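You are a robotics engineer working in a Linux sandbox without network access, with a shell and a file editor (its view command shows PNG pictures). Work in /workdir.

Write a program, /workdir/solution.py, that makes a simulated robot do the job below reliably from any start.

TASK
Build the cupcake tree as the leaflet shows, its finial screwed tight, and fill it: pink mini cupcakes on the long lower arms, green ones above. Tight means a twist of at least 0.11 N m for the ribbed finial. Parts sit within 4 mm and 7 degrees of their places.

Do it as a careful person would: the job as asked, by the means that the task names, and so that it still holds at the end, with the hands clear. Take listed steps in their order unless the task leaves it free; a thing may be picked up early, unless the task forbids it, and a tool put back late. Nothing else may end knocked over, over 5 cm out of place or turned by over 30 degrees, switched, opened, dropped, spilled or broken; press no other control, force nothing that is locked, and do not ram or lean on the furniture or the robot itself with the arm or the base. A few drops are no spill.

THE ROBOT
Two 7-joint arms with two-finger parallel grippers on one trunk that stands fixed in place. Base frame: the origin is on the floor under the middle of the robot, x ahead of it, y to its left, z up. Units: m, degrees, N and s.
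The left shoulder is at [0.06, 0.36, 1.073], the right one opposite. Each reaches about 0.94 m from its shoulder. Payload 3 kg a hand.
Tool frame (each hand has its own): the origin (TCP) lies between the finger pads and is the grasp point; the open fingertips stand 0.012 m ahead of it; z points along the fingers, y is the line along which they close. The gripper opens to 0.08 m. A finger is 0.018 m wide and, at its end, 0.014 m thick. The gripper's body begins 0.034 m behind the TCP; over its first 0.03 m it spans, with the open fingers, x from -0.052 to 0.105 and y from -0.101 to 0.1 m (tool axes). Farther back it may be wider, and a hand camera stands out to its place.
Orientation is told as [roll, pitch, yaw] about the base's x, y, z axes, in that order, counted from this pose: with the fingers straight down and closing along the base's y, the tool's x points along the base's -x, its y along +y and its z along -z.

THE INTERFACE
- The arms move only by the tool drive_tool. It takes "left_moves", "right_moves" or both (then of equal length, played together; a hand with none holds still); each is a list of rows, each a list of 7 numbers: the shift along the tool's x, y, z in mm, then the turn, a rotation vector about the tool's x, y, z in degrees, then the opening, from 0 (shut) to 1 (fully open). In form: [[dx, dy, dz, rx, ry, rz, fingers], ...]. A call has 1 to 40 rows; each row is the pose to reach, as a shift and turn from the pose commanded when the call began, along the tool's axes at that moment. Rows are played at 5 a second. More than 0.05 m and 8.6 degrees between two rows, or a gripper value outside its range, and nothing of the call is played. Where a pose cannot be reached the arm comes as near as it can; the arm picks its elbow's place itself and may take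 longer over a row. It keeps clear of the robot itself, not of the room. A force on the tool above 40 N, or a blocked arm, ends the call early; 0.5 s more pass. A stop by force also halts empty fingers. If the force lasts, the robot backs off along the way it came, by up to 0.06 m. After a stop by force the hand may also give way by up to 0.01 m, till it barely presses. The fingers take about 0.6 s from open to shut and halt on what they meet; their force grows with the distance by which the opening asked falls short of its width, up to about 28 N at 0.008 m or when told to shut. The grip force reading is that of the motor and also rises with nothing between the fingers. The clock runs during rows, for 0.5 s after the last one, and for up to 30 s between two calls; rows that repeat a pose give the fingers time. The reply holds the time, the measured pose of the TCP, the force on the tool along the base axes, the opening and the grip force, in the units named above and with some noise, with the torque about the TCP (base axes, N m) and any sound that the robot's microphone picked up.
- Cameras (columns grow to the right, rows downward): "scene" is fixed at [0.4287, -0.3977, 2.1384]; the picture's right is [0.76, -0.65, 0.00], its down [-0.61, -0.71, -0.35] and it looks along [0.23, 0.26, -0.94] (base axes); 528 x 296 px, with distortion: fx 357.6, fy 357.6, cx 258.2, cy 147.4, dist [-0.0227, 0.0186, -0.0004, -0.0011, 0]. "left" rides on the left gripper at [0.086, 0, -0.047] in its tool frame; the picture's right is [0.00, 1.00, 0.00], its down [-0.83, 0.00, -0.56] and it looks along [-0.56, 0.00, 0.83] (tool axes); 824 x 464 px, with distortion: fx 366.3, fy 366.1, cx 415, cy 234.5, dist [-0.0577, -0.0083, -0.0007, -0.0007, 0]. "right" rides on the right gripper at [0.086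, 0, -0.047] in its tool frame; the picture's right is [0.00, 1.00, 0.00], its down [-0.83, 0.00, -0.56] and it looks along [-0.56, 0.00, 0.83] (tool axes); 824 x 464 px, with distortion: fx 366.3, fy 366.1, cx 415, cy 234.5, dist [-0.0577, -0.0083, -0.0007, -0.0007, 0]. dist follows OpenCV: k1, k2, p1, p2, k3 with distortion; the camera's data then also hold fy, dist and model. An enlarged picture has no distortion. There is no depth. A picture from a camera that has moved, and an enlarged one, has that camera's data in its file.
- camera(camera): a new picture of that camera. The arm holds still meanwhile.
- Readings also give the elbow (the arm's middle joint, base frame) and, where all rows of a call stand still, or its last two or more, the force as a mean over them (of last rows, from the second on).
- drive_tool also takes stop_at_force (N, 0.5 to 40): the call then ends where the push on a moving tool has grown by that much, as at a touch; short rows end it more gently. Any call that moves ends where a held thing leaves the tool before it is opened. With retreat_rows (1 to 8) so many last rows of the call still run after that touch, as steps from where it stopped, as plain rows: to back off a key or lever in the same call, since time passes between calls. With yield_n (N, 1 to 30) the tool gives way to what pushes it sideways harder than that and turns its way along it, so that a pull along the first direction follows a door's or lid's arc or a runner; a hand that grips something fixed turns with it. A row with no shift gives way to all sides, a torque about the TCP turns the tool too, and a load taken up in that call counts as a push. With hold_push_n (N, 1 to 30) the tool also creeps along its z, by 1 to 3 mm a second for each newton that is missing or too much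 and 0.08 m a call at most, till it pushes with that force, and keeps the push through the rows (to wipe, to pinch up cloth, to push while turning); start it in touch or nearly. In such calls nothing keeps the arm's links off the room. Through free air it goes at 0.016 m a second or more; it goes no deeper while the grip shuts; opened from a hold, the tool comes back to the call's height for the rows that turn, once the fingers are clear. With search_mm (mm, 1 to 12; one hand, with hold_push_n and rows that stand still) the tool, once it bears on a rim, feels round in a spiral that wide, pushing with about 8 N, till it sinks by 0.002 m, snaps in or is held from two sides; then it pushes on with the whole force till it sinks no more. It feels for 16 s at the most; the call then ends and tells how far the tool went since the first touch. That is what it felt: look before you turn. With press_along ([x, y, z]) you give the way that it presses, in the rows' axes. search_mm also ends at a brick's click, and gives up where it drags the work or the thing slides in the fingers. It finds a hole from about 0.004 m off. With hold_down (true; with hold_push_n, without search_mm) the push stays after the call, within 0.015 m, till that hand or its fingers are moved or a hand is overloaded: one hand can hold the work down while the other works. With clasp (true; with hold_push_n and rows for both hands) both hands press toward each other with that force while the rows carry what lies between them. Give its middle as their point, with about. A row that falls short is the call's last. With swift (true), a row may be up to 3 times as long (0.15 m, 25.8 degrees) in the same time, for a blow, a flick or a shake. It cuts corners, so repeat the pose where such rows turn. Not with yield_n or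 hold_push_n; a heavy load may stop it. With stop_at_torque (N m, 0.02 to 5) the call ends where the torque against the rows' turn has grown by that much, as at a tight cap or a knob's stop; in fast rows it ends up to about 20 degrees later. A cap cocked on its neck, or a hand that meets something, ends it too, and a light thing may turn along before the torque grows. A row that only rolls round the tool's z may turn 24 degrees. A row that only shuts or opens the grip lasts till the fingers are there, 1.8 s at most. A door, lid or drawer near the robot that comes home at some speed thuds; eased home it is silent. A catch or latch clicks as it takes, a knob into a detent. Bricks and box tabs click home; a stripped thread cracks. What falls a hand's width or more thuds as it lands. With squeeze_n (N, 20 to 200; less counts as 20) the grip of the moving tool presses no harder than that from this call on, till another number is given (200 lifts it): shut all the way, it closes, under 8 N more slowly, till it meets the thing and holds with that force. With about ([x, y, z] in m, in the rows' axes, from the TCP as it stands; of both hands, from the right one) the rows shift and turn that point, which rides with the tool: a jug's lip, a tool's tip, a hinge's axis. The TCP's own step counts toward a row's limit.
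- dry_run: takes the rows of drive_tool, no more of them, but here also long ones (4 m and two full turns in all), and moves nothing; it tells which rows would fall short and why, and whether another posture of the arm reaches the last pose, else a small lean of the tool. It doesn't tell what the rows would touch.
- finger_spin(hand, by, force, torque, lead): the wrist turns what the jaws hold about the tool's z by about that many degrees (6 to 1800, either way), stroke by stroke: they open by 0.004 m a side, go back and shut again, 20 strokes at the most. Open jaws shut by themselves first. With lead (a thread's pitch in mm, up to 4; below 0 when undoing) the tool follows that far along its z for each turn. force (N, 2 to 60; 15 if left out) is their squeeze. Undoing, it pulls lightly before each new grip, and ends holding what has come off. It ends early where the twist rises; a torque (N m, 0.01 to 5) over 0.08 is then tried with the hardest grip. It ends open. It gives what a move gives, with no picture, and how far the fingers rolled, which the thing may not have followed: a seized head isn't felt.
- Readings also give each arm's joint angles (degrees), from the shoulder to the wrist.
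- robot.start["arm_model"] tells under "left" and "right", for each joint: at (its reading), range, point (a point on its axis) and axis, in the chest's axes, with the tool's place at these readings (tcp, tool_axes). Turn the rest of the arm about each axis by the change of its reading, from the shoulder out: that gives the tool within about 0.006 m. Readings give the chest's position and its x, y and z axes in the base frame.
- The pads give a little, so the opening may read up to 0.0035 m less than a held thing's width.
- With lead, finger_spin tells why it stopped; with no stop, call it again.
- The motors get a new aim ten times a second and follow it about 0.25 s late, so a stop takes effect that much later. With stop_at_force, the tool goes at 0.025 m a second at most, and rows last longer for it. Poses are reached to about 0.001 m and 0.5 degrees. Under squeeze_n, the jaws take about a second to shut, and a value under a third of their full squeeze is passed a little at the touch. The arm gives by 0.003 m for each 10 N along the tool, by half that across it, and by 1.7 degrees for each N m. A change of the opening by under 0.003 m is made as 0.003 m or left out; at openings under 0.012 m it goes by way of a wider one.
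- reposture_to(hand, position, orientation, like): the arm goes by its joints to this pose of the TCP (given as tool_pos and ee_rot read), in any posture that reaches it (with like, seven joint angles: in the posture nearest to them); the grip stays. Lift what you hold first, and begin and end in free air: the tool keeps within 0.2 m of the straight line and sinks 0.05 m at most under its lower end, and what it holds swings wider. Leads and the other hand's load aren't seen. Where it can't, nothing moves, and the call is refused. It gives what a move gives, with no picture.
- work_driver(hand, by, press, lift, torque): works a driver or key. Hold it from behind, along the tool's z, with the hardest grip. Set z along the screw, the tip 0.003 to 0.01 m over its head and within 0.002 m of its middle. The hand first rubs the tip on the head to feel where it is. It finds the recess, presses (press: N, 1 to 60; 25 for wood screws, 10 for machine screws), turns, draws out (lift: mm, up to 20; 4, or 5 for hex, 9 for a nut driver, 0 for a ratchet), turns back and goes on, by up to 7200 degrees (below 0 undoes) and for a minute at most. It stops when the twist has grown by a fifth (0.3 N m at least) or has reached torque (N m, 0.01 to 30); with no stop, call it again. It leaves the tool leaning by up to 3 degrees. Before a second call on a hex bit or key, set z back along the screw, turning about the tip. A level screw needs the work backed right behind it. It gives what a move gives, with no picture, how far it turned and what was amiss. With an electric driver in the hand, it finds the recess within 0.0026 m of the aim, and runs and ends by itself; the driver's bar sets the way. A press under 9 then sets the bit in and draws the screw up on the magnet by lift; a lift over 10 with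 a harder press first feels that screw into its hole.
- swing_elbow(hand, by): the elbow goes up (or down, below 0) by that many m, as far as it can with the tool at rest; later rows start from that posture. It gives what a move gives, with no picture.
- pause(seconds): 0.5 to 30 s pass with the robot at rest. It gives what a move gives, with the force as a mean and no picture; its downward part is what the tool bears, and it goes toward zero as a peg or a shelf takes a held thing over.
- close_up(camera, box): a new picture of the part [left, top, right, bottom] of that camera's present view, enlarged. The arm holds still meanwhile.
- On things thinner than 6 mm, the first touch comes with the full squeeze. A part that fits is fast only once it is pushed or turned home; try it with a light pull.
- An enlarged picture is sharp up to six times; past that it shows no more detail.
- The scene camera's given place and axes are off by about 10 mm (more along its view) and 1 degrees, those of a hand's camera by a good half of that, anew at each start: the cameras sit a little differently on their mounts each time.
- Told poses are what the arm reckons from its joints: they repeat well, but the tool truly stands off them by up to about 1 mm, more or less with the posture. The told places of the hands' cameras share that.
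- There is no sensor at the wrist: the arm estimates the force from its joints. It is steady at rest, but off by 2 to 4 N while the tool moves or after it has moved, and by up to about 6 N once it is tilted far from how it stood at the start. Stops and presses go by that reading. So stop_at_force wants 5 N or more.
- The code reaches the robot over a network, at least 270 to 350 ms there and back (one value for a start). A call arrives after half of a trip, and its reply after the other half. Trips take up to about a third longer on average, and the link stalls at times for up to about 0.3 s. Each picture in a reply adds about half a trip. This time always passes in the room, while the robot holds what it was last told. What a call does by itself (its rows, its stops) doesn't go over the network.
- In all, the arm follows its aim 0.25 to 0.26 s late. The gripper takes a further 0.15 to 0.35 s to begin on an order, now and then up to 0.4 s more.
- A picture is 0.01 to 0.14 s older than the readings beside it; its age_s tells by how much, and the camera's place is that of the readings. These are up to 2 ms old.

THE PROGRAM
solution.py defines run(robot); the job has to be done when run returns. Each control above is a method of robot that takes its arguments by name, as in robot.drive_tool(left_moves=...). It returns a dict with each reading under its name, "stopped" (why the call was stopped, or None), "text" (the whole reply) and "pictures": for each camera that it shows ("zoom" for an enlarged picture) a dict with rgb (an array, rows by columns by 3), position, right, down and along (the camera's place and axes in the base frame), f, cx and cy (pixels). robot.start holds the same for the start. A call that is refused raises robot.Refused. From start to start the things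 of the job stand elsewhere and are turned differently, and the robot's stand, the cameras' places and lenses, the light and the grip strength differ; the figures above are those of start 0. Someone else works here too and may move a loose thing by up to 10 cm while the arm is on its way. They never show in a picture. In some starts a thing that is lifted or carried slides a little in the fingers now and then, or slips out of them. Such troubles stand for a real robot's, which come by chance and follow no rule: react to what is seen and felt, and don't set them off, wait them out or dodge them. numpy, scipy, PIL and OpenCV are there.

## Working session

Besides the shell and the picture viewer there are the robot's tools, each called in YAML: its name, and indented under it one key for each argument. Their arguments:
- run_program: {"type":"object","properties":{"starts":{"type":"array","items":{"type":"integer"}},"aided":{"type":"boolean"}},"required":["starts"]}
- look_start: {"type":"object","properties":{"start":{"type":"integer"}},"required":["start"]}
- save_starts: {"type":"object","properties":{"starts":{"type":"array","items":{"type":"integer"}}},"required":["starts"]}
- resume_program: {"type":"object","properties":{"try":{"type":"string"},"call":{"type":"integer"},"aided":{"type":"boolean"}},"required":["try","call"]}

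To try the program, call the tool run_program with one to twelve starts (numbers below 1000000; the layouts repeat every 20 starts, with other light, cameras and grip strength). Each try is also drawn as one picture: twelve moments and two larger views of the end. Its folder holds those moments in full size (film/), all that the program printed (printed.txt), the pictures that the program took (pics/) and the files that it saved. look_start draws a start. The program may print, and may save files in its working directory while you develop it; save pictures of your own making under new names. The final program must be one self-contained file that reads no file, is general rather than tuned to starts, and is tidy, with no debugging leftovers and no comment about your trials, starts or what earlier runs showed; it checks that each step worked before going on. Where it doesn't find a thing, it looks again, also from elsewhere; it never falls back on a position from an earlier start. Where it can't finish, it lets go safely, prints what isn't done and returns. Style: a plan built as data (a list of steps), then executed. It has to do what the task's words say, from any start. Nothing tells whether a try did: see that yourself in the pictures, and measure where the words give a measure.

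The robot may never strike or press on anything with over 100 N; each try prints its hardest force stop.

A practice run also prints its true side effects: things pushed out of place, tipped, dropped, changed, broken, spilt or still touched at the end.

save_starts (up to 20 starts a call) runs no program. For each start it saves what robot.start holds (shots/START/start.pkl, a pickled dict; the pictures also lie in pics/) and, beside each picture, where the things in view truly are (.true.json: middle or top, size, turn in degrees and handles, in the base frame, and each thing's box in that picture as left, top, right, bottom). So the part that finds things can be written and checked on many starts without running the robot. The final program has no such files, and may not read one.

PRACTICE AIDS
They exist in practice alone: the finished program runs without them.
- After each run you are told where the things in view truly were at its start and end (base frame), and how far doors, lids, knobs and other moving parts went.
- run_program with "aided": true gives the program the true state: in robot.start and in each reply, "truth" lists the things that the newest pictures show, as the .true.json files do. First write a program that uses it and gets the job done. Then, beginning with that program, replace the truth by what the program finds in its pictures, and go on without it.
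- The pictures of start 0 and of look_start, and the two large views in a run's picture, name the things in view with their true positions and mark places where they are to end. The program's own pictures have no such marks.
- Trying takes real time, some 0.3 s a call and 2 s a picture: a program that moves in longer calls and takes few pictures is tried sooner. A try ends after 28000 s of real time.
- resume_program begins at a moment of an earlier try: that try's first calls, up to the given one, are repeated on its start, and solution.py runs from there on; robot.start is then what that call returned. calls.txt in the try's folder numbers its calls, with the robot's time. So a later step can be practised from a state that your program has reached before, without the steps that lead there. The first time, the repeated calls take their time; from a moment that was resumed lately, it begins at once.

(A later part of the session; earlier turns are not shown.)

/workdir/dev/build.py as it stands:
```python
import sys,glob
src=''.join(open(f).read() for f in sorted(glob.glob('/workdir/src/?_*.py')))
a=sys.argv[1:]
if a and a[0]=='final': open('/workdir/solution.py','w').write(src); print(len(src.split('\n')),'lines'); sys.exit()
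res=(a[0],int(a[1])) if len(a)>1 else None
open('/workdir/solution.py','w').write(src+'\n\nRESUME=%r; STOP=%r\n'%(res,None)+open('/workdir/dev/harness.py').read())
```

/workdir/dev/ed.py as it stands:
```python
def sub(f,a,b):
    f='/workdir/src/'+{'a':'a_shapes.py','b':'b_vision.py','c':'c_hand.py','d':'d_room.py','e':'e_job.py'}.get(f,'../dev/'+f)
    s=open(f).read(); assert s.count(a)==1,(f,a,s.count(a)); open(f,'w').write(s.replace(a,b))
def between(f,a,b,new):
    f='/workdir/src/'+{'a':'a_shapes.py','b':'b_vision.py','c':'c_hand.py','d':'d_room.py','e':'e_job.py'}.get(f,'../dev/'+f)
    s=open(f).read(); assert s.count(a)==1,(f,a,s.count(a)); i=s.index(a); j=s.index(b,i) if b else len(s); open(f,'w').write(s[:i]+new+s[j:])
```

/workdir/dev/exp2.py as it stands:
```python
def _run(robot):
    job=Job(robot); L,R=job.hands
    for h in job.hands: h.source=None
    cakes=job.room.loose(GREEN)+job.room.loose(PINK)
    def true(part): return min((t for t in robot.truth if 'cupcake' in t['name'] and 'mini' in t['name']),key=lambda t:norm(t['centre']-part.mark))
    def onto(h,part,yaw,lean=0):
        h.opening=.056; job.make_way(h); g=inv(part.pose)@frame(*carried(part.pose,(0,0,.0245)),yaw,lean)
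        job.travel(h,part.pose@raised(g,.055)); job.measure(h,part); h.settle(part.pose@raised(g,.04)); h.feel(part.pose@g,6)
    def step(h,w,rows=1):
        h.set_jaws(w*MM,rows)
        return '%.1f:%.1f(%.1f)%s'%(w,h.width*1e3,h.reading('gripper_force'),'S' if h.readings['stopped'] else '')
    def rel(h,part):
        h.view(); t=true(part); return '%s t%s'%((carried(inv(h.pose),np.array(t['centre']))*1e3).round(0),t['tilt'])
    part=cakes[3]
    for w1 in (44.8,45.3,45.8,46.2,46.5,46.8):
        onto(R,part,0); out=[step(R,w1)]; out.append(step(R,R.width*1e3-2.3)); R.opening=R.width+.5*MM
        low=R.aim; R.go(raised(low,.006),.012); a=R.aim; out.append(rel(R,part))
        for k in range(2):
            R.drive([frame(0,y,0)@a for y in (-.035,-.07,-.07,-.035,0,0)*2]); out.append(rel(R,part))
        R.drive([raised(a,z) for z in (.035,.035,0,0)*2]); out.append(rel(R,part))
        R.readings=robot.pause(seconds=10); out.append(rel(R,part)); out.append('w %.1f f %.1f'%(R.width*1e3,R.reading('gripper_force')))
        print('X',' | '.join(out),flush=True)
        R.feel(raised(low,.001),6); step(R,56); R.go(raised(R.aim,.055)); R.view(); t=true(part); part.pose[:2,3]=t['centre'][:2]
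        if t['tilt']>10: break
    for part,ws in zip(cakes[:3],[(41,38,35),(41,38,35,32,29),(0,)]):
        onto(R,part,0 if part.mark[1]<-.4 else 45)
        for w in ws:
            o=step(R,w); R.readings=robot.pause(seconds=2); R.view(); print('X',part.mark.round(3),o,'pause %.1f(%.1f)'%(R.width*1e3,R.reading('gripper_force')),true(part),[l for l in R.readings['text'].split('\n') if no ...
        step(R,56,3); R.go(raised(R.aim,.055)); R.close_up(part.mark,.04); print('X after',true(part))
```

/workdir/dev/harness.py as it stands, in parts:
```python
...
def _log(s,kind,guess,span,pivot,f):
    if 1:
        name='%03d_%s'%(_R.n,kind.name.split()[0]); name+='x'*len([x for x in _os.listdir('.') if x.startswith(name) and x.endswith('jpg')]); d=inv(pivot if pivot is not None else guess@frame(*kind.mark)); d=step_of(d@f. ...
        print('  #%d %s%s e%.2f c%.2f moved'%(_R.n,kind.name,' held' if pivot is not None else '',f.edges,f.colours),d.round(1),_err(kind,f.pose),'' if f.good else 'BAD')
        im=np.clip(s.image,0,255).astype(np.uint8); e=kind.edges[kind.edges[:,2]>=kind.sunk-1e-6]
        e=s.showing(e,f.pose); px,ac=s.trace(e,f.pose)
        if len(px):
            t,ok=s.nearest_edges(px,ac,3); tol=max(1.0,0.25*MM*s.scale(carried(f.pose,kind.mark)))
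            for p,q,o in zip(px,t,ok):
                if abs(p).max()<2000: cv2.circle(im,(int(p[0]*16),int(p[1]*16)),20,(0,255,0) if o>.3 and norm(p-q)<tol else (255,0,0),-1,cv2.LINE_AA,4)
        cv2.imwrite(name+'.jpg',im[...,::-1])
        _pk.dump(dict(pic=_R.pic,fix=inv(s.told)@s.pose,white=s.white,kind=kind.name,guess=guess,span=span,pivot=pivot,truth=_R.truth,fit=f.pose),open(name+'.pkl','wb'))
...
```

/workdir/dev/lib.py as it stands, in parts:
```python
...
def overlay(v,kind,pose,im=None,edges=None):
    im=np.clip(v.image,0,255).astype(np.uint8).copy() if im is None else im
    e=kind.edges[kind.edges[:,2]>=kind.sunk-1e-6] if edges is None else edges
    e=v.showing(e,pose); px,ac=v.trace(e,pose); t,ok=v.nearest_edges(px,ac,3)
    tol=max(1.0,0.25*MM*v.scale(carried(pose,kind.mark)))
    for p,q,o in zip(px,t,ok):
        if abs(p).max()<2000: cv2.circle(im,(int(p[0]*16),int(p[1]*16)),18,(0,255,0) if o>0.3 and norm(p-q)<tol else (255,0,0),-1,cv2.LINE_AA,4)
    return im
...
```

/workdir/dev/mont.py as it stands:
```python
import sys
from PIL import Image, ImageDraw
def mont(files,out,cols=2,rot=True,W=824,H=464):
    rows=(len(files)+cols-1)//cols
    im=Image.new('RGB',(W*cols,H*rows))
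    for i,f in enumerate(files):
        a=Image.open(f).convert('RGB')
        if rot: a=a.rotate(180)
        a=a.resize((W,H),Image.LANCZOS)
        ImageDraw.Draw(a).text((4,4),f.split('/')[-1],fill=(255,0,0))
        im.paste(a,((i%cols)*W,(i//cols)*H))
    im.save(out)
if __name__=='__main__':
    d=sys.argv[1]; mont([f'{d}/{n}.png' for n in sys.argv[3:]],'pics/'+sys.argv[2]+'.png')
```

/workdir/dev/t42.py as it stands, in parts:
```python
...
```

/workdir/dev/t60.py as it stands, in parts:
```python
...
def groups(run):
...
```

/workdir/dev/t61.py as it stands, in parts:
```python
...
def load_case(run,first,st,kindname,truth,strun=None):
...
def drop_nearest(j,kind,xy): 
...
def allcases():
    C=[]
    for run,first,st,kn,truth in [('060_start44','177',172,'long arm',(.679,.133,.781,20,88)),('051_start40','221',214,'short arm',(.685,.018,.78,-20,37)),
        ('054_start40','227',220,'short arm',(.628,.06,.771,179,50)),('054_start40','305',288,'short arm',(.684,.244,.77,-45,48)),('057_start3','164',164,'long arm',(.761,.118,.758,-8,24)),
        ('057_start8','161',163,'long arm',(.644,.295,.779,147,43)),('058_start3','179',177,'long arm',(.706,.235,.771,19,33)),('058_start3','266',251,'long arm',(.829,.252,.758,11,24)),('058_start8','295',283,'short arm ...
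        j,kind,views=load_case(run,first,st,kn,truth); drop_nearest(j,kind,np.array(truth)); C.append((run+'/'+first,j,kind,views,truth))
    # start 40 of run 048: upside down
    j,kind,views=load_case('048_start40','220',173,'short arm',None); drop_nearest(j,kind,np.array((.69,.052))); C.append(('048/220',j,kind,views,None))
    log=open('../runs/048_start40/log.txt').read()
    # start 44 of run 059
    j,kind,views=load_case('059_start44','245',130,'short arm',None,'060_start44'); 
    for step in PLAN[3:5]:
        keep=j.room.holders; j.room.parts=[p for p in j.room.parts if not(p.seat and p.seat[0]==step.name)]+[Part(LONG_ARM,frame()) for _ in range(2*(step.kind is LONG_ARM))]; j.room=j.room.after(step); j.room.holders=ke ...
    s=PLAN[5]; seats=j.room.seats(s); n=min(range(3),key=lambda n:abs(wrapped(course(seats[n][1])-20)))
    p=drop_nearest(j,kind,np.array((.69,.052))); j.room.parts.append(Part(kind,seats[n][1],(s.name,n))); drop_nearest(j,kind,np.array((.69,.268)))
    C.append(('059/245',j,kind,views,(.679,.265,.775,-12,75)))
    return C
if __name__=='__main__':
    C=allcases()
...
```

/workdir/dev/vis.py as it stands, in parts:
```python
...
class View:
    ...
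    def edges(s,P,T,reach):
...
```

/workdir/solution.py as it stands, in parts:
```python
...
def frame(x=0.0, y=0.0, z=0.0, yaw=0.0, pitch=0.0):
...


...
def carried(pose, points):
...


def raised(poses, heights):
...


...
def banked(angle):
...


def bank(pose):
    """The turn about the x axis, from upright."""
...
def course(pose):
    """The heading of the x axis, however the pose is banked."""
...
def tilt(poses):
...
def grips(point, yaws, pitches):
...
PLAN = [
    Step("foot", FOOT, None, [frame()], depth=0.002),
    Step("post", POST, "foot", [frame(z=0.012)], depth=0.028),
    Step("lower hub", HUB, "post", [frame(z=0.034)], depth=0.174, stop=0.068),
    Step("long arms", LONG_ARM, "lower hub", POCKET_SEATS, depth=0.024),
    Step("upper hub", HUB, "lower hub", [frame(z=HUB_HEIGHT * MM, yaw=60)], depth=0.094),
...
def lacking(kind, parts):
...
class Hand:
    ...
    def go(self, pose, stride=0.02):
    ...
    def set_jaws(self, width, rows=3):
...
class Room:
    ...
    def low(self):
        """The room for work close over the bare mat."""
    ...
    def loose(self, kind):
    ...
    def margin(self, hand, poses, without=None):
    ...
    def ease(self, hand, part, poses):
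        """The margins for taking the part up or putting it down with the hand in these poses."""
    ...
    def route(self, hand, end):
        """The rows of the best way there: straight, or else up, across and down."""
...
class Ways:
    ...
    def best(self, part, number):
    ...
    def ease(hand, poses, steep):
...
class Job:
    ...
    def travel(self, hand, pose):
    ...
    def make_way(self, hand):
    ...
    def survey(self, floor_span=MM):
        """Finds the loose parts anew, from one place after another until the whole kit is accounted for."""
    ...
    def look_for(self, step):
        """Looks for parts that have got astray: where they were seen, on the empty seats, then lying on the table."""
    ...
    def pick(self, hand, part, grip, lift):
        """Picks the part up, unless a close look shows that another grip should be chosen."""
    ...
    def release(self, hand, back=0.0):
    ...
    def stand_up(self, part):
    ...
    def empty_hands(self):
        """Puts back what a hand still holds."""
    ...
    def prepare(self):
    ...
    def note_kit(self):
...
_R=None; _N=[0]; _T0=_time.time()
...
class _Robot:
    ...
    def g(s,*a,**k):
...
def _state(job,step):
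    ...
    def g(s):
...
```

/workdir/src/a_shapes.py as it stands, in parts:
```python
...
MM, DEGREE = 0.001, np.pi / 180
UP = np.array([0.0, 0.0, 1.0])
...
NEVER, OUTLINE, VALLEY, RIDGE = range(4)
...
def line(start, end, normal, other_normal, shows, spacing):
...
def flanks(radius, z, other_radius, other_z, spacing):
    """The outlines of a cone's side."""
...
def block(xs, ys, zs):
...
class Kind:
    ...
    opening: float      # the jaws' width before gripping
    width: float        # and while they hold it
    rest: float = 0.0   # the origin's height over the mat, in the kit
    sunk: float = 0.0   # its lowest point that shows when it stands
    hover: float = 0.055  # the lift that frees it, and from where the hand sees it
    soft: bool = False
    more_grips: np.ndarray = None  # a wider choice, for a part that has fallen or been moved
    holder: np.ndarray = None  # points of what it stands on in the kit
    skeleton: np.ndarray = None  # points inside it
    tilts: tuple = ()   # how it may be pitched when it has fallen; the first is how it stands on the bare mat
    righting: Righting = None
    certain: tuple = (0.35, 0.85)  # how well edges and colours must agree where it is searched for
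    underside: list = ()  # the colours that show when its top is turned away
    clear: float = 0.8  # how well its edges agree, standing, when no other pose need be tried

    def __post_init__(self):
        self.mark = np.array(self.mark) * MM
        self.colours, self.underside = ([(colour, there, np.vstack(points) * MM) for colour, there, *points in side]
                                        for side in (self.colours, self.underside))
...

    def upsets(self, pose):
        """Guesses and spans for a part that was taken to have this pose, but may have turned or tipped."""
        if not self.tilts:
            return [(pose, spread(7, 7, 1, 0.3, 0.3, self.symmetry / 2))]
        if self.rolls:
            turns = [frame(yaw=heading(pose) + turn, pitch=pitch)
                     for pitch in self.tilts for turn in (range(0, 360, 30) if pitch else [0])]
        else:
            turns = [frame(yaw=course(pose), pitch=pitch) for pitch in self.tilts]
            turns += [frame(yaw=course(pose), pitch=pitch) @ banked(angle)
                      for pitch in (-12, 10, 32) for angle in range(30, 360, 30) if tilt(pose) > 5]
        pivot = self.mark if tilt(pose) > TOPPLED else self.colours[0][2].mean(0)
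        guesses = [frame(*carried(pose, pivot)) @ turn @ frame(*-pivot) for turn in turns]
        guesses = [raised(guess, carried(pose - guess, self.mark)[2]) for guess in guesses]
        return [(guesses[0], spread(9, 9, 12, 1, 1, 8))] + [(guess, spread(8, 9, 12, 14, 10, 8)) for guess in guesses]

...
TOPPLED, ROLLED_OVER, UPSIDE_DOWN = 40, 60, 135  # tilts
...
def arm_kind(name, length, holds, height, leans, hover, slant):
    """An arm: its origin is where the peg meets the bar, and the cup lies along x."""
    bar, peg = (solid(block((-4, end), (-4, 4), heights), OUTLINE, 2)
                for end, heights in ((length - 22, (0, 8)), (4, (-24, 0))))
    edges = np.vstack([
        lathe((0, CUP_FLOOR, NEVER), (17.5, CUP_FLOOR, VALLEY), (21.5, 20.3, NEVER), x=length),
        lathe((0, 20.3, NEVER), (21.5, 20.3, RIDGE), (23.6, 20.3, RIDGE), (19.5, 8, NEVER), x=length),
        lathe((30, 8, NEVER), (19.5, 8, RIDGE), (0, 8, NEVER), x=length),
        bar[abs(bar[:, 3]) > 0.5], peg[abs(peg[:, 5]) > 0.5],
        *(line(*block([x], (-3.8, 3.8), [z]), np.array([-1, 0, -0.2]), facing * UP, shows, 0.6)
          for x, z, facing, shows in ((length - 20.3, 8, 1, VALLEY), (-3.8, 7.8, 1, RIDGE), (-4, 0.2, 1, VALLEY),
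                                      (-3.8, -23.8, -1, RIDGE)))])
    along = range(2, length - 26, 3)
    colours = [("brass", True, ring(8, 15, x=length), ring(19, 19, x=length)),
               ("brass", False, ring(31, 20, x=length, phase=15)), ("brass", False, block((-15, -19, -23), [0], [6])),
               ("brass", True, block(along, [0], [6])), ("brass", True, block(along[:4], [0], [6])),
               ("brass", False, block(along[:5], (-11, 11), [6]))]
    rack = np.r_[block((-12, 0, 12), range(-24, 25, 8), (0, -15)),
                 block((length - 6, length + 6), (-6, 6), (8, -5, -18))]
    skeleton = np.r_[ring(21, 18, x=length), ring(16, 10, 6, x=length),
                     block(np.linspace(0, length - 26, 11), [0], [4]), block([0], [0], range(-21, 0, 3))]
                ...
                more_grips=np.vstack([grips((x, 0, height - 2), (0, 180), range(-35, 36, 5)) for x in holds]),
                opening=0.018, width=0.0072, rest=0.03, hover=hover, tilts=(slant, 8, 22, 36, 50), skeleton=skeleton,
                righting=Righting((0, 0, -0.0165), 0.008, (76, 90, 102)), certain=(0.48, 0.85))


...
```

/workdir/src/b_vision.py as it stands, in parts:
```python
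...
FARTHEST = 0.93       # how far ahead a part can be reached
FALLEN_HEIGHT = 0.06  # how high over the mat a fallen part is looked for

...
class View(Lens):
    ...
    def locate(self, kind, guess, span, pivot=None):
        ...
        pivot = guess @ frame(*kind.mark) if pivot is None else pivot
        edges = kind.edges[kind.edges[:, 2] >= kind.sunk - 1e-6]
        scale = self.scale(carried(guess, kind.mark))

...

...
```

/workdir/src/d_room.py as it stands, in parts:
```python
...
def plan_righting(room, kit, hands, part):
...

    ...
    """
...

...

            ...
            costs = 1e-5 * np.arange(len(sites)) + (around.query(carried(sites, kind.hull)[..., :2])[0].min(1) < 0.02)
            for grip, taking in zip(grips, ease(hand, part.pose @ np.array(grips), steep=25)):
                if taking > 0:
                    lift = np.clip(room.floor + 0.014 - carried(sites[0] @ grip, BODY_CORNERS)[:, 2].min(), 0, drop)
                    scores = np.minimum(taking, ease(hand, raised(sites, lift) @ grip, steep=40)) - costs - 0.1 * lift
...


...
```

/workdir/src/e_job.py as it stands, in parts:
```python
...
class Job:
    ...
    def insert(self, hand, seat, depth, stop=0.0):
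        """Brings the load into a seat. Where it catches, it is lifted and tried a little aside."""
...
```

```bash
cd /workdir/dev; PYTHONPATH=. python3 - <<'E'
from ed import *
sub('d','''            for grip, taking in zip(grips, ease(hand, part.pose @ np.array(grips), steep=25)):
                if taking > 0:
                    lift = np.clip(room.floor + 0.014 -''','''            takings = ease(hand, part.pose @ np.array(grips), steep=25)
            for grip, taking in sorted(zip(grips, takings), key=lambda pair: -pair[1])[:24]:
                if taking > 0:
                    lift = np.clip(room.floor + 0.012 -''')
E
cat > rig.py <<'E'

# test rig: arms are tumbled and stood up again, without a tree
def _tumble(job,h,g,area,banks):
    part=h.load; low=job.room.low()
    for _ in range(5000):
        spot=np.r_[g.uniform(*area),job.room.floor+g.uniform(.09,.14)]
        pose=frame(*spot,g.uniform(-180,180))@banked(g.choice((-1,1))*g.uniform(*banks))
        if low.margin(h,raised(pose,np.array([0,.055])),part).min()>.008:
            try: job.room.route(h,pose); break
            except Trouble: pass
    else: print('Note no tumble pose'); return
    job.travel(h,pose); job.release(h); job.travel(h,h.home); job.room.parts.remove(part)
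    print('Note tumbled #%d'%_R.n,part.kind.name,(spot*1000).round(),round(bank(pose)))
def _desc(job,kind): return [((p.mark*1000).round().tolist(),round(course(p.pose)),round(bank(p.pose)),round(tilt(p.pose))) for p in job.room.loose(kind) if tilt(p.pose)>5]
def _work(job):
    if job.kit: return
    job.prepare(); job.survey(); job.note_kit(); h=job.hands[0]
    seed=int(h.optics['rgb'].sum()); g=np.random.default_rng(seed+SEED); which=WHICH(job)
    for step,area,banks in TESTS[which]:
        step=PLAN[step]; kind=step.kind
        try:
            part=max((p for p in job.room.loose(kind) if tilt(p.pose)<5),key=lambda p:p.pose[1,3])
            job.make_way(h); job.pick(h,part,kind.grips[2],kind.hover); _tumble(job,h,g,area,banks)
        except Trouble as t: print('Note tumble failed',t); job.empty_hands()
        for k in range(3):
            try:
                job.empty_hands(); job.survey(); job.look_for(step); print('Note seen',_desc(job,kind),'lacking',lacking(kind,job.room.parts))
                for _ in range(3):
                    lying=[p for p in job.room.loose(kind) if p.lies]
                    if lying: _state(job,step); job.stand_up(lying[0]); print('Note now',_desc(job,kind))
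                if not lacking(kind,job.room.parts): break
            except Trouble as t: print('Setback',t)
Job.work=_work
E
cd ..; python3 dev/build.py; cat >> solution.py <<'E'
SEED=1; WHICH=lambda job:int(_os.path.exists('/tmp/rig_first')) or (open('/tmp/rig_first','w') and 0)
_RACK=((.66,.16),(.72,.3)); _MAT=((.77,.1),(.83,.3))
TESTS=[[(5,_RACK,(70,95)),(3,_RACK,(70,95)),(5,((.66,.08),(.7,.2)),(70,95))],[(5,_MAT,(105,125)),(3,_MAT,(105,125)),(5,_RACK,(90,110))]]
E
cat dev/rig.py >> solution.py; rm -f /tmp/rig_first
```

```text
(no output)
```

run_program:
  starts: [3,8]

```text
start 3: the program ran to its end; ended at 256 s after 110 calls; force stops 0; side effects: none; picture: runs/061_start3/film.png
truly, at the start (base frame, m): cupcake tree foot middle [0.795, -0.05, 0.77], turned -60.0 degrees; six-sided post middle [0.855, -0.21, 0.858], turned -90.0 degrees; arm hub middle [0.655, -0.19, 0.79], turned -90.0 degrees; long cup arm middle [0.71, 0.322, 0.778], turned 0.0 degrees; pink mini cupcake middle [0.655, -0.272, 0.774], turned -90.0 degrees; long cup arm middle [0.71, 0.214, 0.778], turned 0.0 degrees; pink mini cupcake middle [0.655, -0.347, 0.774], turned -90.0 degrees; long cup arm middle [0.71, 0.106, 0.778], turned 0.0 degrees; pink mini cupcake middle [0.655, -0.422, 0.774], turned -90.0 degrees; arm hub middle [0.743, -0.19, 0.79], turned -90.0 degrees; short cup arm middle [0.69, 0.268, 0.778], turned 0.0 degrees; green mini cupcake middle [0.73, -0.272, 0.774], turned -90.0 degrees; short cup arm middle [0.69, 0.16, 0.778], turned 0.0 degrees; green mini cupcake middle [0.73, -0.347, 0.774], turned -90.0 degrees; short cup arm middle [0.69, 0.052, 0.778], turned 0.0 degrees; green mini cupcake middle [0.73, -0.422, 0.774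], turned -90.0 degrees
truly, at the end (base frame, m): cupcake tree foot middle [0.795, -0.05, 0.77], turned -60.0 degrees; six-sided post middle [0.855, -0.21, 0.858], turned -90.0 degrees; arm hub middle [0.655, -0.19, 0.79], turned -90.0 degrees; long cup arm middle [0.71, 0.322, 0.778], turned 0.0 degrees; pink mini cupcake middle [0.655, -0.272, 0.774], turned -90.0 degrees; long cup arm middle [0.71, 0.214, 0.778], turned 0.0 degrees; pink mini cupcake middle [0.655, -0.347, 0.774], turned -90.0 degrees; long cup arm middle [0.71, 0.106, 0.778], turned 0.0 degrees; pink mini cupcake middle [0.655, -0.422, 0.774], turned -90.0 degrees; arm hub middle [0.743, -0.19, 0.79], turned -90.0 degrees; short cup arm middle [0.69, 0.269, 0.778], turned 0.0 degrees; green mini cupcake middle [0.73, -0.272, 0.774], turned -90.0 degrees; short cup arm middle [0.69, 0.16, 0.778], turned 0.0 degrees; green mini cupcake middle [0.73, -0.347, 0.774], turned -90.0 degrees; short cup arm middle [0.69, 0.052, 0.778], turned 0.0 degrees; green mini cupcake middle [0.73, -0.422, 0.774], turned -90.0 degrees
Note no tumble pose
Note seen [] lacking 0
Note no tumble pose
Note seen [] lacking 0
Note no tumble pose
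Note seen [] lacking 0
Not done: foot, post, lower hub, long arms, upper hub, short arms, finial, pink cupcakes, green cupcakes
calls 110 time 256.3 cpu 66 wall 338

start 8: the program ran to its end; ended at 485 s after 205 calls; force stops 0; side effects: long arm on the floor; picture: runs/061_start8/film.png
truly, at the start (base frame, m): cupcake tree foot middle [0.795, -0.05, 0.77], turned -60.0 degrees; six-sided post middle [0.855, -0.21, 0.858], turned -90.0 degrees; arm hub middle [0.655, -0.19, 0.79], turned -90.0 degrees; long cup arm middle [0.71, 0.322, 0.778], turned 0.0 degrees; pink mini cupcake middle [0.655, -0.272, 0.774], turned -90.0 degrees; long cup arm middle [0.71, 0.214, 0.778], turned 0.0 degrees; pink mini cupcake middle [0.655, -0.347, 0.774], turned -90.0 degrees; long cup arm middle [0.71, 0.106, 0.778], turned 0.0 degrees; pink mini cupcake middle [0.655, -0.422, 0.774], turned -90.0 degrees; arm hub middle [0.743, -0.19, 0.79], turned -90.0 degrees; short cup arm middle [0.69, 0.268, 0.778], turned 0.0 degrees; green mini cupcake middle [0.73, -0.272, 0.774], turned -90.0 degrees; short cup arm middle [0.69, 0.16, 0.778], turned 0.0 degrees; green mini cupcake middle [0.73, -0.347, 0.774], turned -90.0 degrees; short cup arm middle [0.69, 0.052, 0.778], turned 0.0 degrees; green mini cupcake middle [0.73, -0.422, 0.774], turned -90.0 degrees
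truly, at the end (base frame, m): cupcake tree foot middle [0.795, -0.05, 0.77], turned -60.0 degrees; six-sided post middle [0.855, -0.21, 0.858], turned -90.0 degrees; arm hub middle [0.655, -0.19, 0.79], turned -90.0 degrees; long cup arm middle [0.075, 0.412, 0.008], turned 159.0 degrees; pink mini cupcake middle [0.655, -0.272, 0.774], turned -90.0 degrees; long cup arm middle [0.71, 0.214, 0.778], turned 0.0 degrees; pink mini cupcake middle [0.655, -0.347, 0.774], turned -90.0 degrees; long cup arm middle [0.71, 0.106, 0.778], turned 0.0 degrees; pink mini cupcake middle [0.655, -0.422, 0.774], turned -90.0 degrees; arm hub middle [0.743, -0.19, 0.79], turned -90.0 degrees; short cup arm middle [0.65, -0.078, 0.757], turned 40.0 degrees; green mini cupcake middle [0.73, -0.272, 0.774], turned -90.0 degrees; short cup arm middle [0.69, 0.159, 0.778], turned 0.0 degrees; green mini cupcake middle [0.73, -0.347, 0.774], turned -90.0 degrees; short cup arm middle [0.69, 0.052, 0.778], turned 0.0 degrees; green mini cupcake middle [0.73, -0.422, 0.774], turned -90.0 degrees
Note tumbled #55 short arm [669. 276. 884.] -72
Note seen [([594.0, 284.0, 755.0], 46, 149, 148)] lacking 0
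Note stand_up #74 short arm [594. 284. 755.] tilt 148 heading -138
Note stood #80 [591. 283. 759.] tilt 140
Note now [([591.0, 283.0, 759.0], 57, 146, 140)]
Note stand_up #80 short arm [591. 283. 759.] tilt 140 heading -138
Note stood #84 [594. 279. 761.] tilt 141
Note now [([594.0, 279.0, 761.0], 60, 147, 141)]
Note stand_up #84 short arm [594. 279. 761.] tilt 141 heading -134
Note stood #101 [667. -61. 771.] tilt 25
Note now [([667.0, -61.0, 771.0], 41, -2, 25)]
Note tumbled #117 long arm [682. 224. 888.] -85
Note seen [] lacking 1
Note seen [] lacking 1
Note seen [] lacking 1
Note tumble failed the left hand did not get where it should: out of reach
Note seen [([667.0, -61.0, 771.0], 39, -2, 25)] lacking 0
Not done: foot, post, lower hub, long arms, upper hub, short arms, finial, pink cupcakes, green cupcakes
calls 205 time 485.0 cpu 139 wall 664
```

```bash
cd /workdir; grep -n -A22 "Note stand_up #74" runs/061_start8/log.txt | cut -c1-170; cd dev; python3 - <<'E'
s=open('rig.py').read()
a=s.index('def _tumble'); b=s.index('def _desc')
s=s[:a]+'''def _tumble(job,h,g,area,banks):
    part=h.load; low=job.room.low(); best=None
    for _ in range(600):
        spot=np.r_[g.uniform(*area),job.room.floor+g.uniform(.085,.13)]
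        pose=frame(*spot,g.uniform(-180,180))@banked(g.choice((-1,1))*g.uniform(*banks))
        cup=carried(pose@inv(h.grip),part.kind.mark)
        if (best is None or spot[2]<best[2,3]) and cup[0]>spot[0] and low.margin(h,raised(pose,np.array([0,.055])),part).min()>.004:
            try: job.room.route(h,pose); best=pose
            except Trouble: pass
    if best is None: print('Note no tumble pose'); return
    job.travel(h,best); h.load=None; h.set_jaws(.05); h.go(raised(h.aim,.05)); job.room.parts.remove(part); job.travel(h,h.home)
    print('Note tumbled #%d'%_R.n,part.kind.name,(best[:3,3]*1000).round(),round(bank(best)))
'''+s[b:]
s=s.replace("for k in range(3):","for k in range(2):")
open('rig.py','w').write(s)
E
cd ..; python3 dev/build.py; cat >> solution.py <<'E'
SEED=2; WHICH=lambda job:int(_os.path.exists('/tmp/rig_first')) or (open('/tmp/rig_first','w') and 0)
TESTS=[[(5,((.68,.24),(.7,.29)),(78,90)),(3,((.7,.27),(.73,.32)),(78,90)),(5,((.68,.13),(.7,.18)),(78,90)),(3,((.7,.16),(.73,.22)),(78,90))],
 [(3,((.78,.26),(.8,.32)),(80,92)),(5,((.79,.15),(.82,.2)),(80,92)),(3,((.69,.2),(.72,.3)),(70,85)),(5,((.68,.2),(.7,.3)),(70,85))]]
E
cat dev/rig.py >> solution.py; rm -f /tmp/rig_first
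```

```text
43:Note stand_up #74 short arm [594. 284. 755.] tilt 148 heading -138
44-  pick right short arm [551.09 254.05 766.57] yaw -44 lean -84
45-  #77 short arm e0.19 c0.11 moved [-1.   1.2 -0.3 -0.1  0.1 -3.6]  BAD
46-  #79 short arm e0.54 c1.00 moved [-2.5  0.7 -3.8  0.1 19.1 -0.1]  
47-  holds w 0.0175 f 0.2 J [ 51.  65.   5.  52. -16.  56.  54.]
48-Note stood #80 [591. 283. 759.] tilt 140
49-Note now [([591.0, 283.0, 759.0], 57, 146, 140)]
50-== short arms call 78 t 199
51-Note stand_up #80 short arm [591. 283. 759.] tilt 140 heading -138
52-  pick right short arm [553.25 245.02 754.66] yaw 147 lean 40
53-  #82 short arm e0.42 c1.00 moved [-0.5  5.3 -0.1  1.3  0.5 -2.8]  
54-  #83 short arm e0.48 c1.00 moved [ 0.   0.1 -0.2  0.6  0.3  0.3]  
55-  holds w 0.0175 f 0.0 J [ 19.  56.  38.  87. -39.  28. -79.]
56-Note stood #84 [594. 279. 761.] tilt 141
57-Note now [([594.0, 279.0, 761.0], 60, 147, 141)]
58-== short arms call 81 t 213
59-Note stand_up #84 short arm [594. 279. 761.] tilt 141 heading -134
60-  pick right short arm [557.95 239.25 758.36] yaw 150 lean 40
61-  #86 short arm e0.47 c1.00 moved [0.3 0.  0.3 0.6 0.2 0.1]  
62-  #91 feel 8 N False off [-0.78  0.4  -0.63] F [0.2 1.8 0.2] J7 -85 model -99
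63-  holds w 0.0068 f 22.1 J [ 16.  57.  41.  86. -36.  30. -85.]
64-  #95 feel 6 N False off [-1.42  0.37 -0.19] F [-0.5  2.3  0.4] J7 -38 model -119
65-  #100 short arm e0.75 c1.00 moved [ 11.9  -3.1 -32.6 -91.8  11.  -29.1]  
```

run_program:
  starts: [3,8]

```text
start 3: the program ran to its end; ended at 429 s after 175 calls; force stops 0; side effects: none; picture: runs/062_start3/film.png
truly, at the start (base frame, m): cupcake tree foot middle [0.795, -0.05, 0.77], turned -60.0 degrees; six-sided post middle [0.855, -0.21, 0.858], turned -90.0 degrees; arm hub middle [0.655, -0.19, 0.79], turned -90.0 degrees; long cup arm middle [0.71, 0.322, 0.778], turned 0.0 degrees; pink mini cupcake middle [0.655, -0.272, 0.774], turned -90.0 degrees; long cup arm middle [0.71, 0.214, 0.778], turned 0.0 degrees; pink mini cupcake middle [0.655, -0.347, 0.774], turned -90.0 degrees; long cup arm middle [0.71, 0.106, 0.778], turned 0.0 degrees; pink mini cupcake middle [0.655, -0.422, 0.774], turned -90.0 degrees; arm hub middle [0.743, -0.19, 0.79], turned -90.0 degrees; short cup arm middle [0.69, 0.268, 0.778], turned 0.0 degrees; green mini cupcake middle [0.73, -0.272, 0.774], turned -90.0 degrees; short cup arm middle [0.69, 0.16, 0.778], turned 0.0 degrees; green mini cupcake middle [0.73, -0.347, 0.774], turned -90.0 degrees; short cup arm middle [0.69, 0.052, 0.778], turned 0.0 degrees; green mini cupcake middle [0.73, -0.422, 0.774], turned -90.0 degrees
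truly, at the end (base frame, m): cupcake tree foot middle [0.795, -0.05, 0.77], turned -60.0 degrees; six-sided post middle [0.855, -0.21, 0.858], turned -90.0 degrees; arm hub middle [0.655, -0.19, 0.79], turned -90.0 degrees; long cup arm middle [0.716, 0.226, 0.773], turned 18.0 degrees; pink mini cupcake middle [0.655, -0.272, 0.774], turned -90.0 degrees; long cup arm middle [0.71, 0.212, 0.779], turned -2.0 degrees; pink mini cupcake middle [0.655, -0.347, 0.774], turned -90.0 degrees; long cup arm middle [0.71, 0.106, 0.778], turned 0.0 degrees; pink mini cupcake middle [0.655, -0.422, 0.774], turned -90.0 degrees; arm hub middle [0.743, -0.19, 0.79], turned -90.0 degrees; short cup arm middle [0.689, 0.269, 0.778], turned 1.0 degrees; green mini cupcake middle [0.73, -0.272, 0.774], turned -90.0 degrees; short cup arm middle [0.69, 0.159, 0.778], turned -1.0 degrees; green mini cupcake middle [0.73, -0.347, 0.774], turned -90.0 degrees; short cup arm middle [0.69, 0.052, 0.778], turned 0.0 degrees; green mini cupcake middle [0.73, -0.422, 0.774], turned -90.0 degrees
Note no tumble pose
Note seen [] lacking 0
Note no tumble pose
Note seen [] lacking 0
Note tumbled #100 long arm [692. 211. 872.] 70
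Note seen [([761.0, 228.0, 783.0], 23, 138, 138)] lacking 0
Note stand_up #123 long arm [761. 228. 783.] tilt 138 heading -162
Note stood #126 [761. 226. 780.] tilt 84
Note now [([761.0, 226.0, 780.0], 22, 84, 84)]
Note stand_up #126 long arm [761. 226. 780.] tilt 84 heading -10
Note stood #130 [744. 247. 788.] tilt 91
Note now [([744.0, 247.0, 788.0], 25, -91, 91)]
Note stand_up #130 long arm [744. 247. 788.] tilt 91 heading -91
Setback no hand has room to stand up the long arm
Note seen [([744.0, 247.0, 822.0], 26, -14, 17)] lacking 0
Note tumble failed the left hand did not get where it should: out of reach
Note seen [] lacking 0
Not done: foot, post, lower hub, long arms, upper hub, short arms, finial, pink cupcakes, green cupcakes
calls 175 time 429.1 cpu 141 wall 651

start 8: the program ran to its end; ended at 480 s after 189 calls; force stops 0; side effects: none; picture: runs/062_start8/film.png
truly, at the start (base frame, m): cupcake tree foot middle [0.795, -0.05, 0.77], turned -60.0 degrees; six-sided post middle [0.855, -0.21, 0.858], turned -90.0 degrees; arm hub middle [0.655, -0.19, 0.79], turned -90.0 degrees; long cup arm middle [0.71, 0.322, 0.778], turned 0.0 degrees; pink mini cupcake middle [0.655, -0.272, 0.774], turned -90.0 degrees; long cup arm middle [0.71, 0.214, 0.778], turned 0.0 degrees; pink mini cupcake middle [0.655, -0.347, 0.774], turned -90.0 degrees; long cup arm middle [0.71, 0.106, 0.778], turned 0.0 degrees; pink mini cupcake middle [0.655, -0.422, 0.774], turned -90.0 degrees; arm hub middle [0.743, -0.19, 0.79], turned -90.0 degrees; short cup arm middle [0.69, 0.268, 0.778], turned 0.0 degrees; green mini cupcake middle [0.73, -0.272, 0.774], turned -90.0 degrees; short cup arm middle [0.69, 0.16, 0.778], turned 0.0 degrees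; green mini cupcake middle [0.73, -0.347, 0.774], turned -90.0 degrees; short cup arm middle [0.69, 0.052, 0.778], turned 0.0 degrees; green mini cupcake middle [0.73, -0.422, 0.774], turned -90.0 degrees
truly, at the end (base frame, m): cupcake tree foot middle [0.795, -0.05, 0.77], turned -60.0 degrees; six-sided post middle [0.855, -0.21, 0.858], turned -90.0 degrees; arm hub middle [0.655, -0.19, 0.79], turned -90.0 degrees; long cup arm middle [0.71, 0.321, 0.778], turned -1.0 degrees; pink mini cupcake middle [0.655, -0.272, 0.774], turned -90.0 degrees; long cup arm middle [0.71, 0.213, 0.778], turned 0.0 degrees; pink mini cupcake middle [0.655, -0.347, 0.774], turned -90.0 degrees; long cup arm middle [0.71, 0.106, 0.778], turned 0.0 degrees; pink mini cupcake middle [0.655, -0.422, 0.774], turned -90.0 degrees; arm hub middle [0.743, -0.19, 0.79], turned -90.0 degrees; short cup arm middle [0.689, 0.249, 0.785], turned 2.0 degrees; green mini cupcake middle [0.73, -0.272, 0.774], turned -90.0 degrees; short cup arm middle [0.69, 0.16, 0.778], turned 0.0 degrees; green mini cupcake middle [0.73, -0.347, 0.774], turned -90.0 degrees; short cup arm middle [0.69, 0.052, 0.778], turned 0.0 degrees; green mini cupcake middle [0.73, -0.422, 0.774], turned -90.0 degrees
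Note no tumble pose
Note seen [] lacking 0
Note no tumble pose
Note seen [] lacking 0
Note tumble failed the left hand did not get where it should: stopped in row 6 (left hand): the held thing left the tool; the commanded pose is now the measured one
Note seen [([701.0, 235.0, 768.0], 1, 138, 137)] lacking 0
Note stand_up #117 short arm [701. 235. 768.] tilt 137 heading -169
Setback a short arm is not where it should be
Note seen [([701.0, 235.0, 768.0], 1, 138, 137)] lacking 0
Note stand_up #145 short arm [701. 235. 768.] tilt 137 heading -169
Setback a short arm is not where it should be
Note no tumble pose
Note seen [] lacking 0
Not done: foot, post, lower hub, long arms, upper hub, short arms, finial, pink cupcakes, green cupcakes
calls 189 time 479.6 cpu 169 wall 712
```

```bash
cd /workdir; grep -n -A32 "Note tumbled" runs/062_start3/log.txt | cut -c1-150 | grep -v survey; grep -n -A22 "Note tumble failed" runs/062_start8/log.txt | cut -c1-150| grep -v survey; python3 -c "
import sys,glob; sys.path.insert(0,'dev')
from mont import mont
f=sorted(glob.glob('runs/062_start3/1[23]*_long*.jpg'))[:5]+sorted(glob.glob('runs/062_start8/1[12]*_short*.jpg'))[:4]
print(f); mont(f,'/tmp/m.png',cols=3,W=560,H=315)"
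```

```text
59:Note tumbled #100 long arm [692. 211. 872.] 70
61-  #119 long arm e0.42 c1.00 moved [-8.2 11.9  9.2 23.5 32.8 -3.5]  
62-  #120 long arm e0.53 c1.00 moved [ -1.   -0.9 -11.7  17.1  10.1 -16.1]  
63-  #122 long arm e0.72 c1.00 moved [ -7.5  -2.9 -17.2 -72.9  -4.2   1.5]  
64-  #123 long arm e0.72 c1.00 moved [ 0.  -0.   0.1  0.1  0.   0. ]  
65-Note seen [([761.0, 228.0, 783.0], 23, 138, 138)] lacking 0
66-== long arms call 121 t 282
67-Note stand_up #123 long arm [761. 228. 783.] tilt 138 heading -162
68-  pick left long arm [672.04 204.73 789.76] yaw -67 lean -78
69-  #125 long arm e0.67 c1.00 moved [ -0.7   0.7   0.6 -64.5  -3.6  -8.7]  
70-  holds w 0.0177 f 0.1 J [-118.  -57.  128.   90.   12.   71.  -54.]
71-Note stood #126 [761. 226. 780.] tilt 84
72-Note now [([761.0, 226.0, 780.0], 22, 84, 84)]
73-== long arms call 124 t 302
74-Note stand_up #126 long arm [761. 226. 780.] tilt 84 heading -10
75-  pick left long arm [669.97 211.08 783.58] yaw 22 lean -0
76-  #128 long arm e0.59 c1.00 moved [  -7.7    7.2  -25.7 -177.6  -11.     5.2]  
77-  #129 long arm e0.65 c1.00 moved [-0.2 -1.4 -0.4 -1.3  0.7  1.8]  
78-  holds w 0.0177 f 0.0 J [-114.  -49.  126.  112.   61.   38.   -1.]
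79-Note stood #130 [744. 247. 788.] tilt 91
80-Note now [([744.0, 247.0, 788.0], 25, -91, 91)]
81-== long arms call 127 t 316
82-Note stand_up #130 long arm [744. 247. 788.] tilt 91 heading -91
83-Setback no hand has room to stand up the long arm
85-  #137 long arm e0.85 c1.00 moved [  1.  -30.5   6.8  48.7  -4.1  -6.4]  
86-  #138 long arm e0.94 c1.00 moved [  0.1   7.8  -1.5 -28.2   0.   -0.4]  
87-Note seen [([744.0, 247.0, 822.0], 26, -14, 17)] lacking 0
88-  pick left short arm [655.57 268.77 780.05] yaw 180 lean 0
89-  #141 short arm e0.88 c1.00 moved [-0.2  1.   0.3  0.1 -0.1  1.3]  
90-  #145 feel 8 N False off [-0.23  0.38 -0.67] F [-0.3 -1.2  0.4] J7 -194 model -170
91-  holds w 0.0070 f 27.2 J [-133.  -34.  140.  112.   31.   45. -190.]
60:Note tumble failed the left hand did not get where it should: stopped in row 6 (left hand): the held thing left the tool; the commanded pose is now
61-  #95 holds_load False
63-  #117 short arm e0.56 c1.00 moved [ 1.2  1.   1.9 27.4  1.9 20.8]  
64-Note seen [([701.0, 235.0, 768.0], 1, 138, 137)] lacking 0
65-== short arms call 116 t 260
66-Note stand_up #117 short arm [701. 235. 768.] tilt 137 heading -169
67-  pick left short arm [654.43 248.02 792.71] yaw 91 lean 66
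68-  #119 short arm e0.69 c1.00 moved [  6.3  15.6   9.7 -24.5  -3.3 -31.4]  
69-  #120 short arm e0.63 c1.00 moved [ -9.6 -10.8  -2.7  20.3  -4.5  24.5]  
70-  #122 short arm e0.73 c1.00 moved [  3.6  -5.2  -3.2  23.9   5.  -12. ]  
71-  #123 short arm e0.74 c1.00 moved [ -0.9 -12.2  -3.9  23.7  -2.9  13.8]  
72-  #125 short arm e0.71 c1.00 moved [  7.2   0.5   5.   11.3  -1.5 -18.9]  
73-  #126 short arm e0.52 c1.00 moved [  -0.8    2.4   -7.1 -159.7   -4.5    2.7]  
74-Setback a short arm is not where it should be
76-  #145 short arm e0.59 c1.00 moved [ 1.3 -0.8  2.9 28.4  0.7 20. ]  
77-Note seen [([701.0, 235.0, 768.0], 1, 138, 137)] lacking 0
78-== short arms call 144 t 355
79-Note stand_up #145 short arm [701. 235. 768.] tilt 137 heading -169
80-  pick left short arm [654.44 247.65 792.26] yaw 91 lean 66
81-  #147 short arm e0.72 c1.00 moved [  4.4  16.1   8.9 -24.   -2.8 -30.1]  
82-  #148 short arm e0.72 c1.00 moved [   2.7   -2.8   -8.4 -155.9   -5.1    1.6]  
['runs/062_start3/120_long.jpg', 'runs/062_start3/122_long.jpg', 'runs/062_start3/123_long.jpg', 'runs/062_start3/125_long.jpg', 'runs/062_start3/128_long.jpg', 'runs/062_start8/117_short.jpg', 'runs/062_start8/119_short.jpg', 'runs/062_start8/120_short.jpg', 'runs/062_start8/122_short.jpg']
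```

View /tmp/m.png

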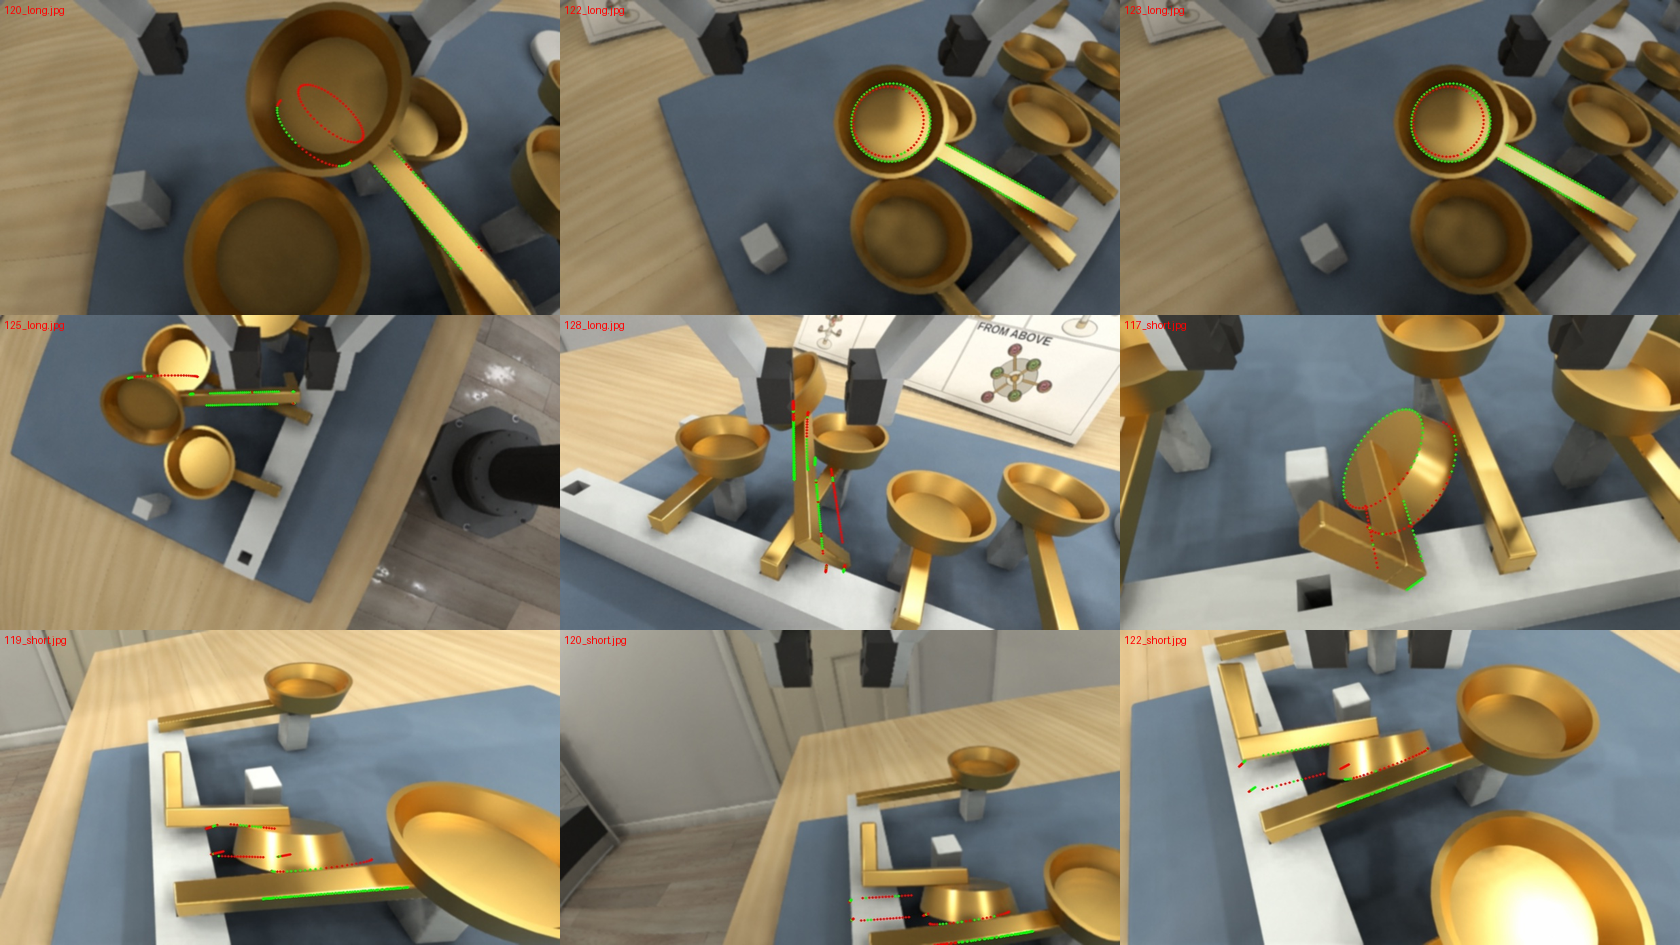

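```bash
cd /workdir/dev; PYTHONPATH=. python3 - <<'E'
from ed import *
sub('a','''    skeleton: np.ndarray = None  # points inside it
''','''    skeleton: np.ndarray = None  # points inside it
    beneath: np.ndarray = None  # more edges, which show when it lies
''')
sub('a','''    def upsets(self, pose):''','''    def edges_in(self, pose):
        if self.beneath is not None and tilt(pose) > TOPPLED:
            return np.r_[self.edges, self.beneath]
        return self.edges[self.edges[:, 2] >= self.sunk - 1e-6]

    def upsets(self, pose):''')
sub('b','''        edges = kind.edges[kind.edges[:, 2] >= kind.sunk - 1e-6]
''','''        edges = kind.edges_in(guess)
''')
sub('a','''    skeleton = np.r_[''','''    cup = frame(x=length * MM)
    beneath = np.r_[flanks(23.6, 20.3, 19.5, 8, 1) + np.eye(13)[0] * length * MM, peg[peg[:, 2] < -0.0235],
                    line(*block((length - 25, length + 3), [-4], [0]), -UP, np.array([0, -1, 0]), RIDGE, 2),
                    line(*block((length - 25, length + 3), [4], [0]), -UP, np.array([0, 1, 0]), RIDGE, 2)]
    skeleton = np.r_['''.replace("    cup = frame(x=length * MM)\n",""))
sub('a','skeleton=skeleton,','skeleton=skeleton,\n                beneath=beneath,')
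sub('b','FALLEN_HEIGHT = 0.06 ','FALLEN_HEIGHT = 0.08 ')
sub('t61.py',"    return C\n","""    j,kind,views=load_case('062_start3','11',121,'long arm',None); drop_nearest(j,kind,np.array((.716,.226))); C.append(('062/3',j,kind,views,(.716,.226,.805,26,17)))
    j,kind,views=load_case('062_start8','1',116,'short arm',None); drop_nearest(j,kind,np.array((.689,.249))); C.append(('062/8',j,kind,views,(.689,.249,.785,2,138)))
    j,kind,views=load_case('061_start8','0',72,'short arm',None); drop_nearest(j,kind,np.array((.58,.27))); C.append(('061/8',j,kind,views,(.58,.27,.76,60,141)))
    return C
""")
E
ls ../runs/061_start8/*.pk; python3 -c "
from t60 import *
for r in ('062_start3','062_start8','061_start8'): print(r,[g[0].split('/')[-1] for g in groups(r)])"; grep -n "e=kind.edges\[" harness.py lib.py; sed -i 's/e=kind.edges\[kind.edges\[:,2\]>=kind.sunk-1e-6\]/e=kind.edges_in(f.pose)/' harness.py;  sed -i 's/e=kind.edges\[kind.edges\[:,2\]>=kind.sunk-1e-6\] if/e=kind.edges_in(pose) if/' lib.py
```

```text
../runs/061_start8/state73.pk
../runs/061_start8/state78.pk
../runs/061_start8/state81.pk
062_start3 ['140_left.png', '192_left.png']
062_start8 ['123_left.png', '156_left.png', '207_left.png']
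061_start8 ['071_left.png', '182_left.png', '221_left.png']
harness.py:59:        im=np.clip(s.image,0,255).astype(np.uint8); e=kind.edges[kind.edges[:,2]>=kind.sunk-1e-6]
lib.py:8:    e=kind.edges[kind.edges[:,2]>=kind.sunk-1e-6] if edges is None else edges
```

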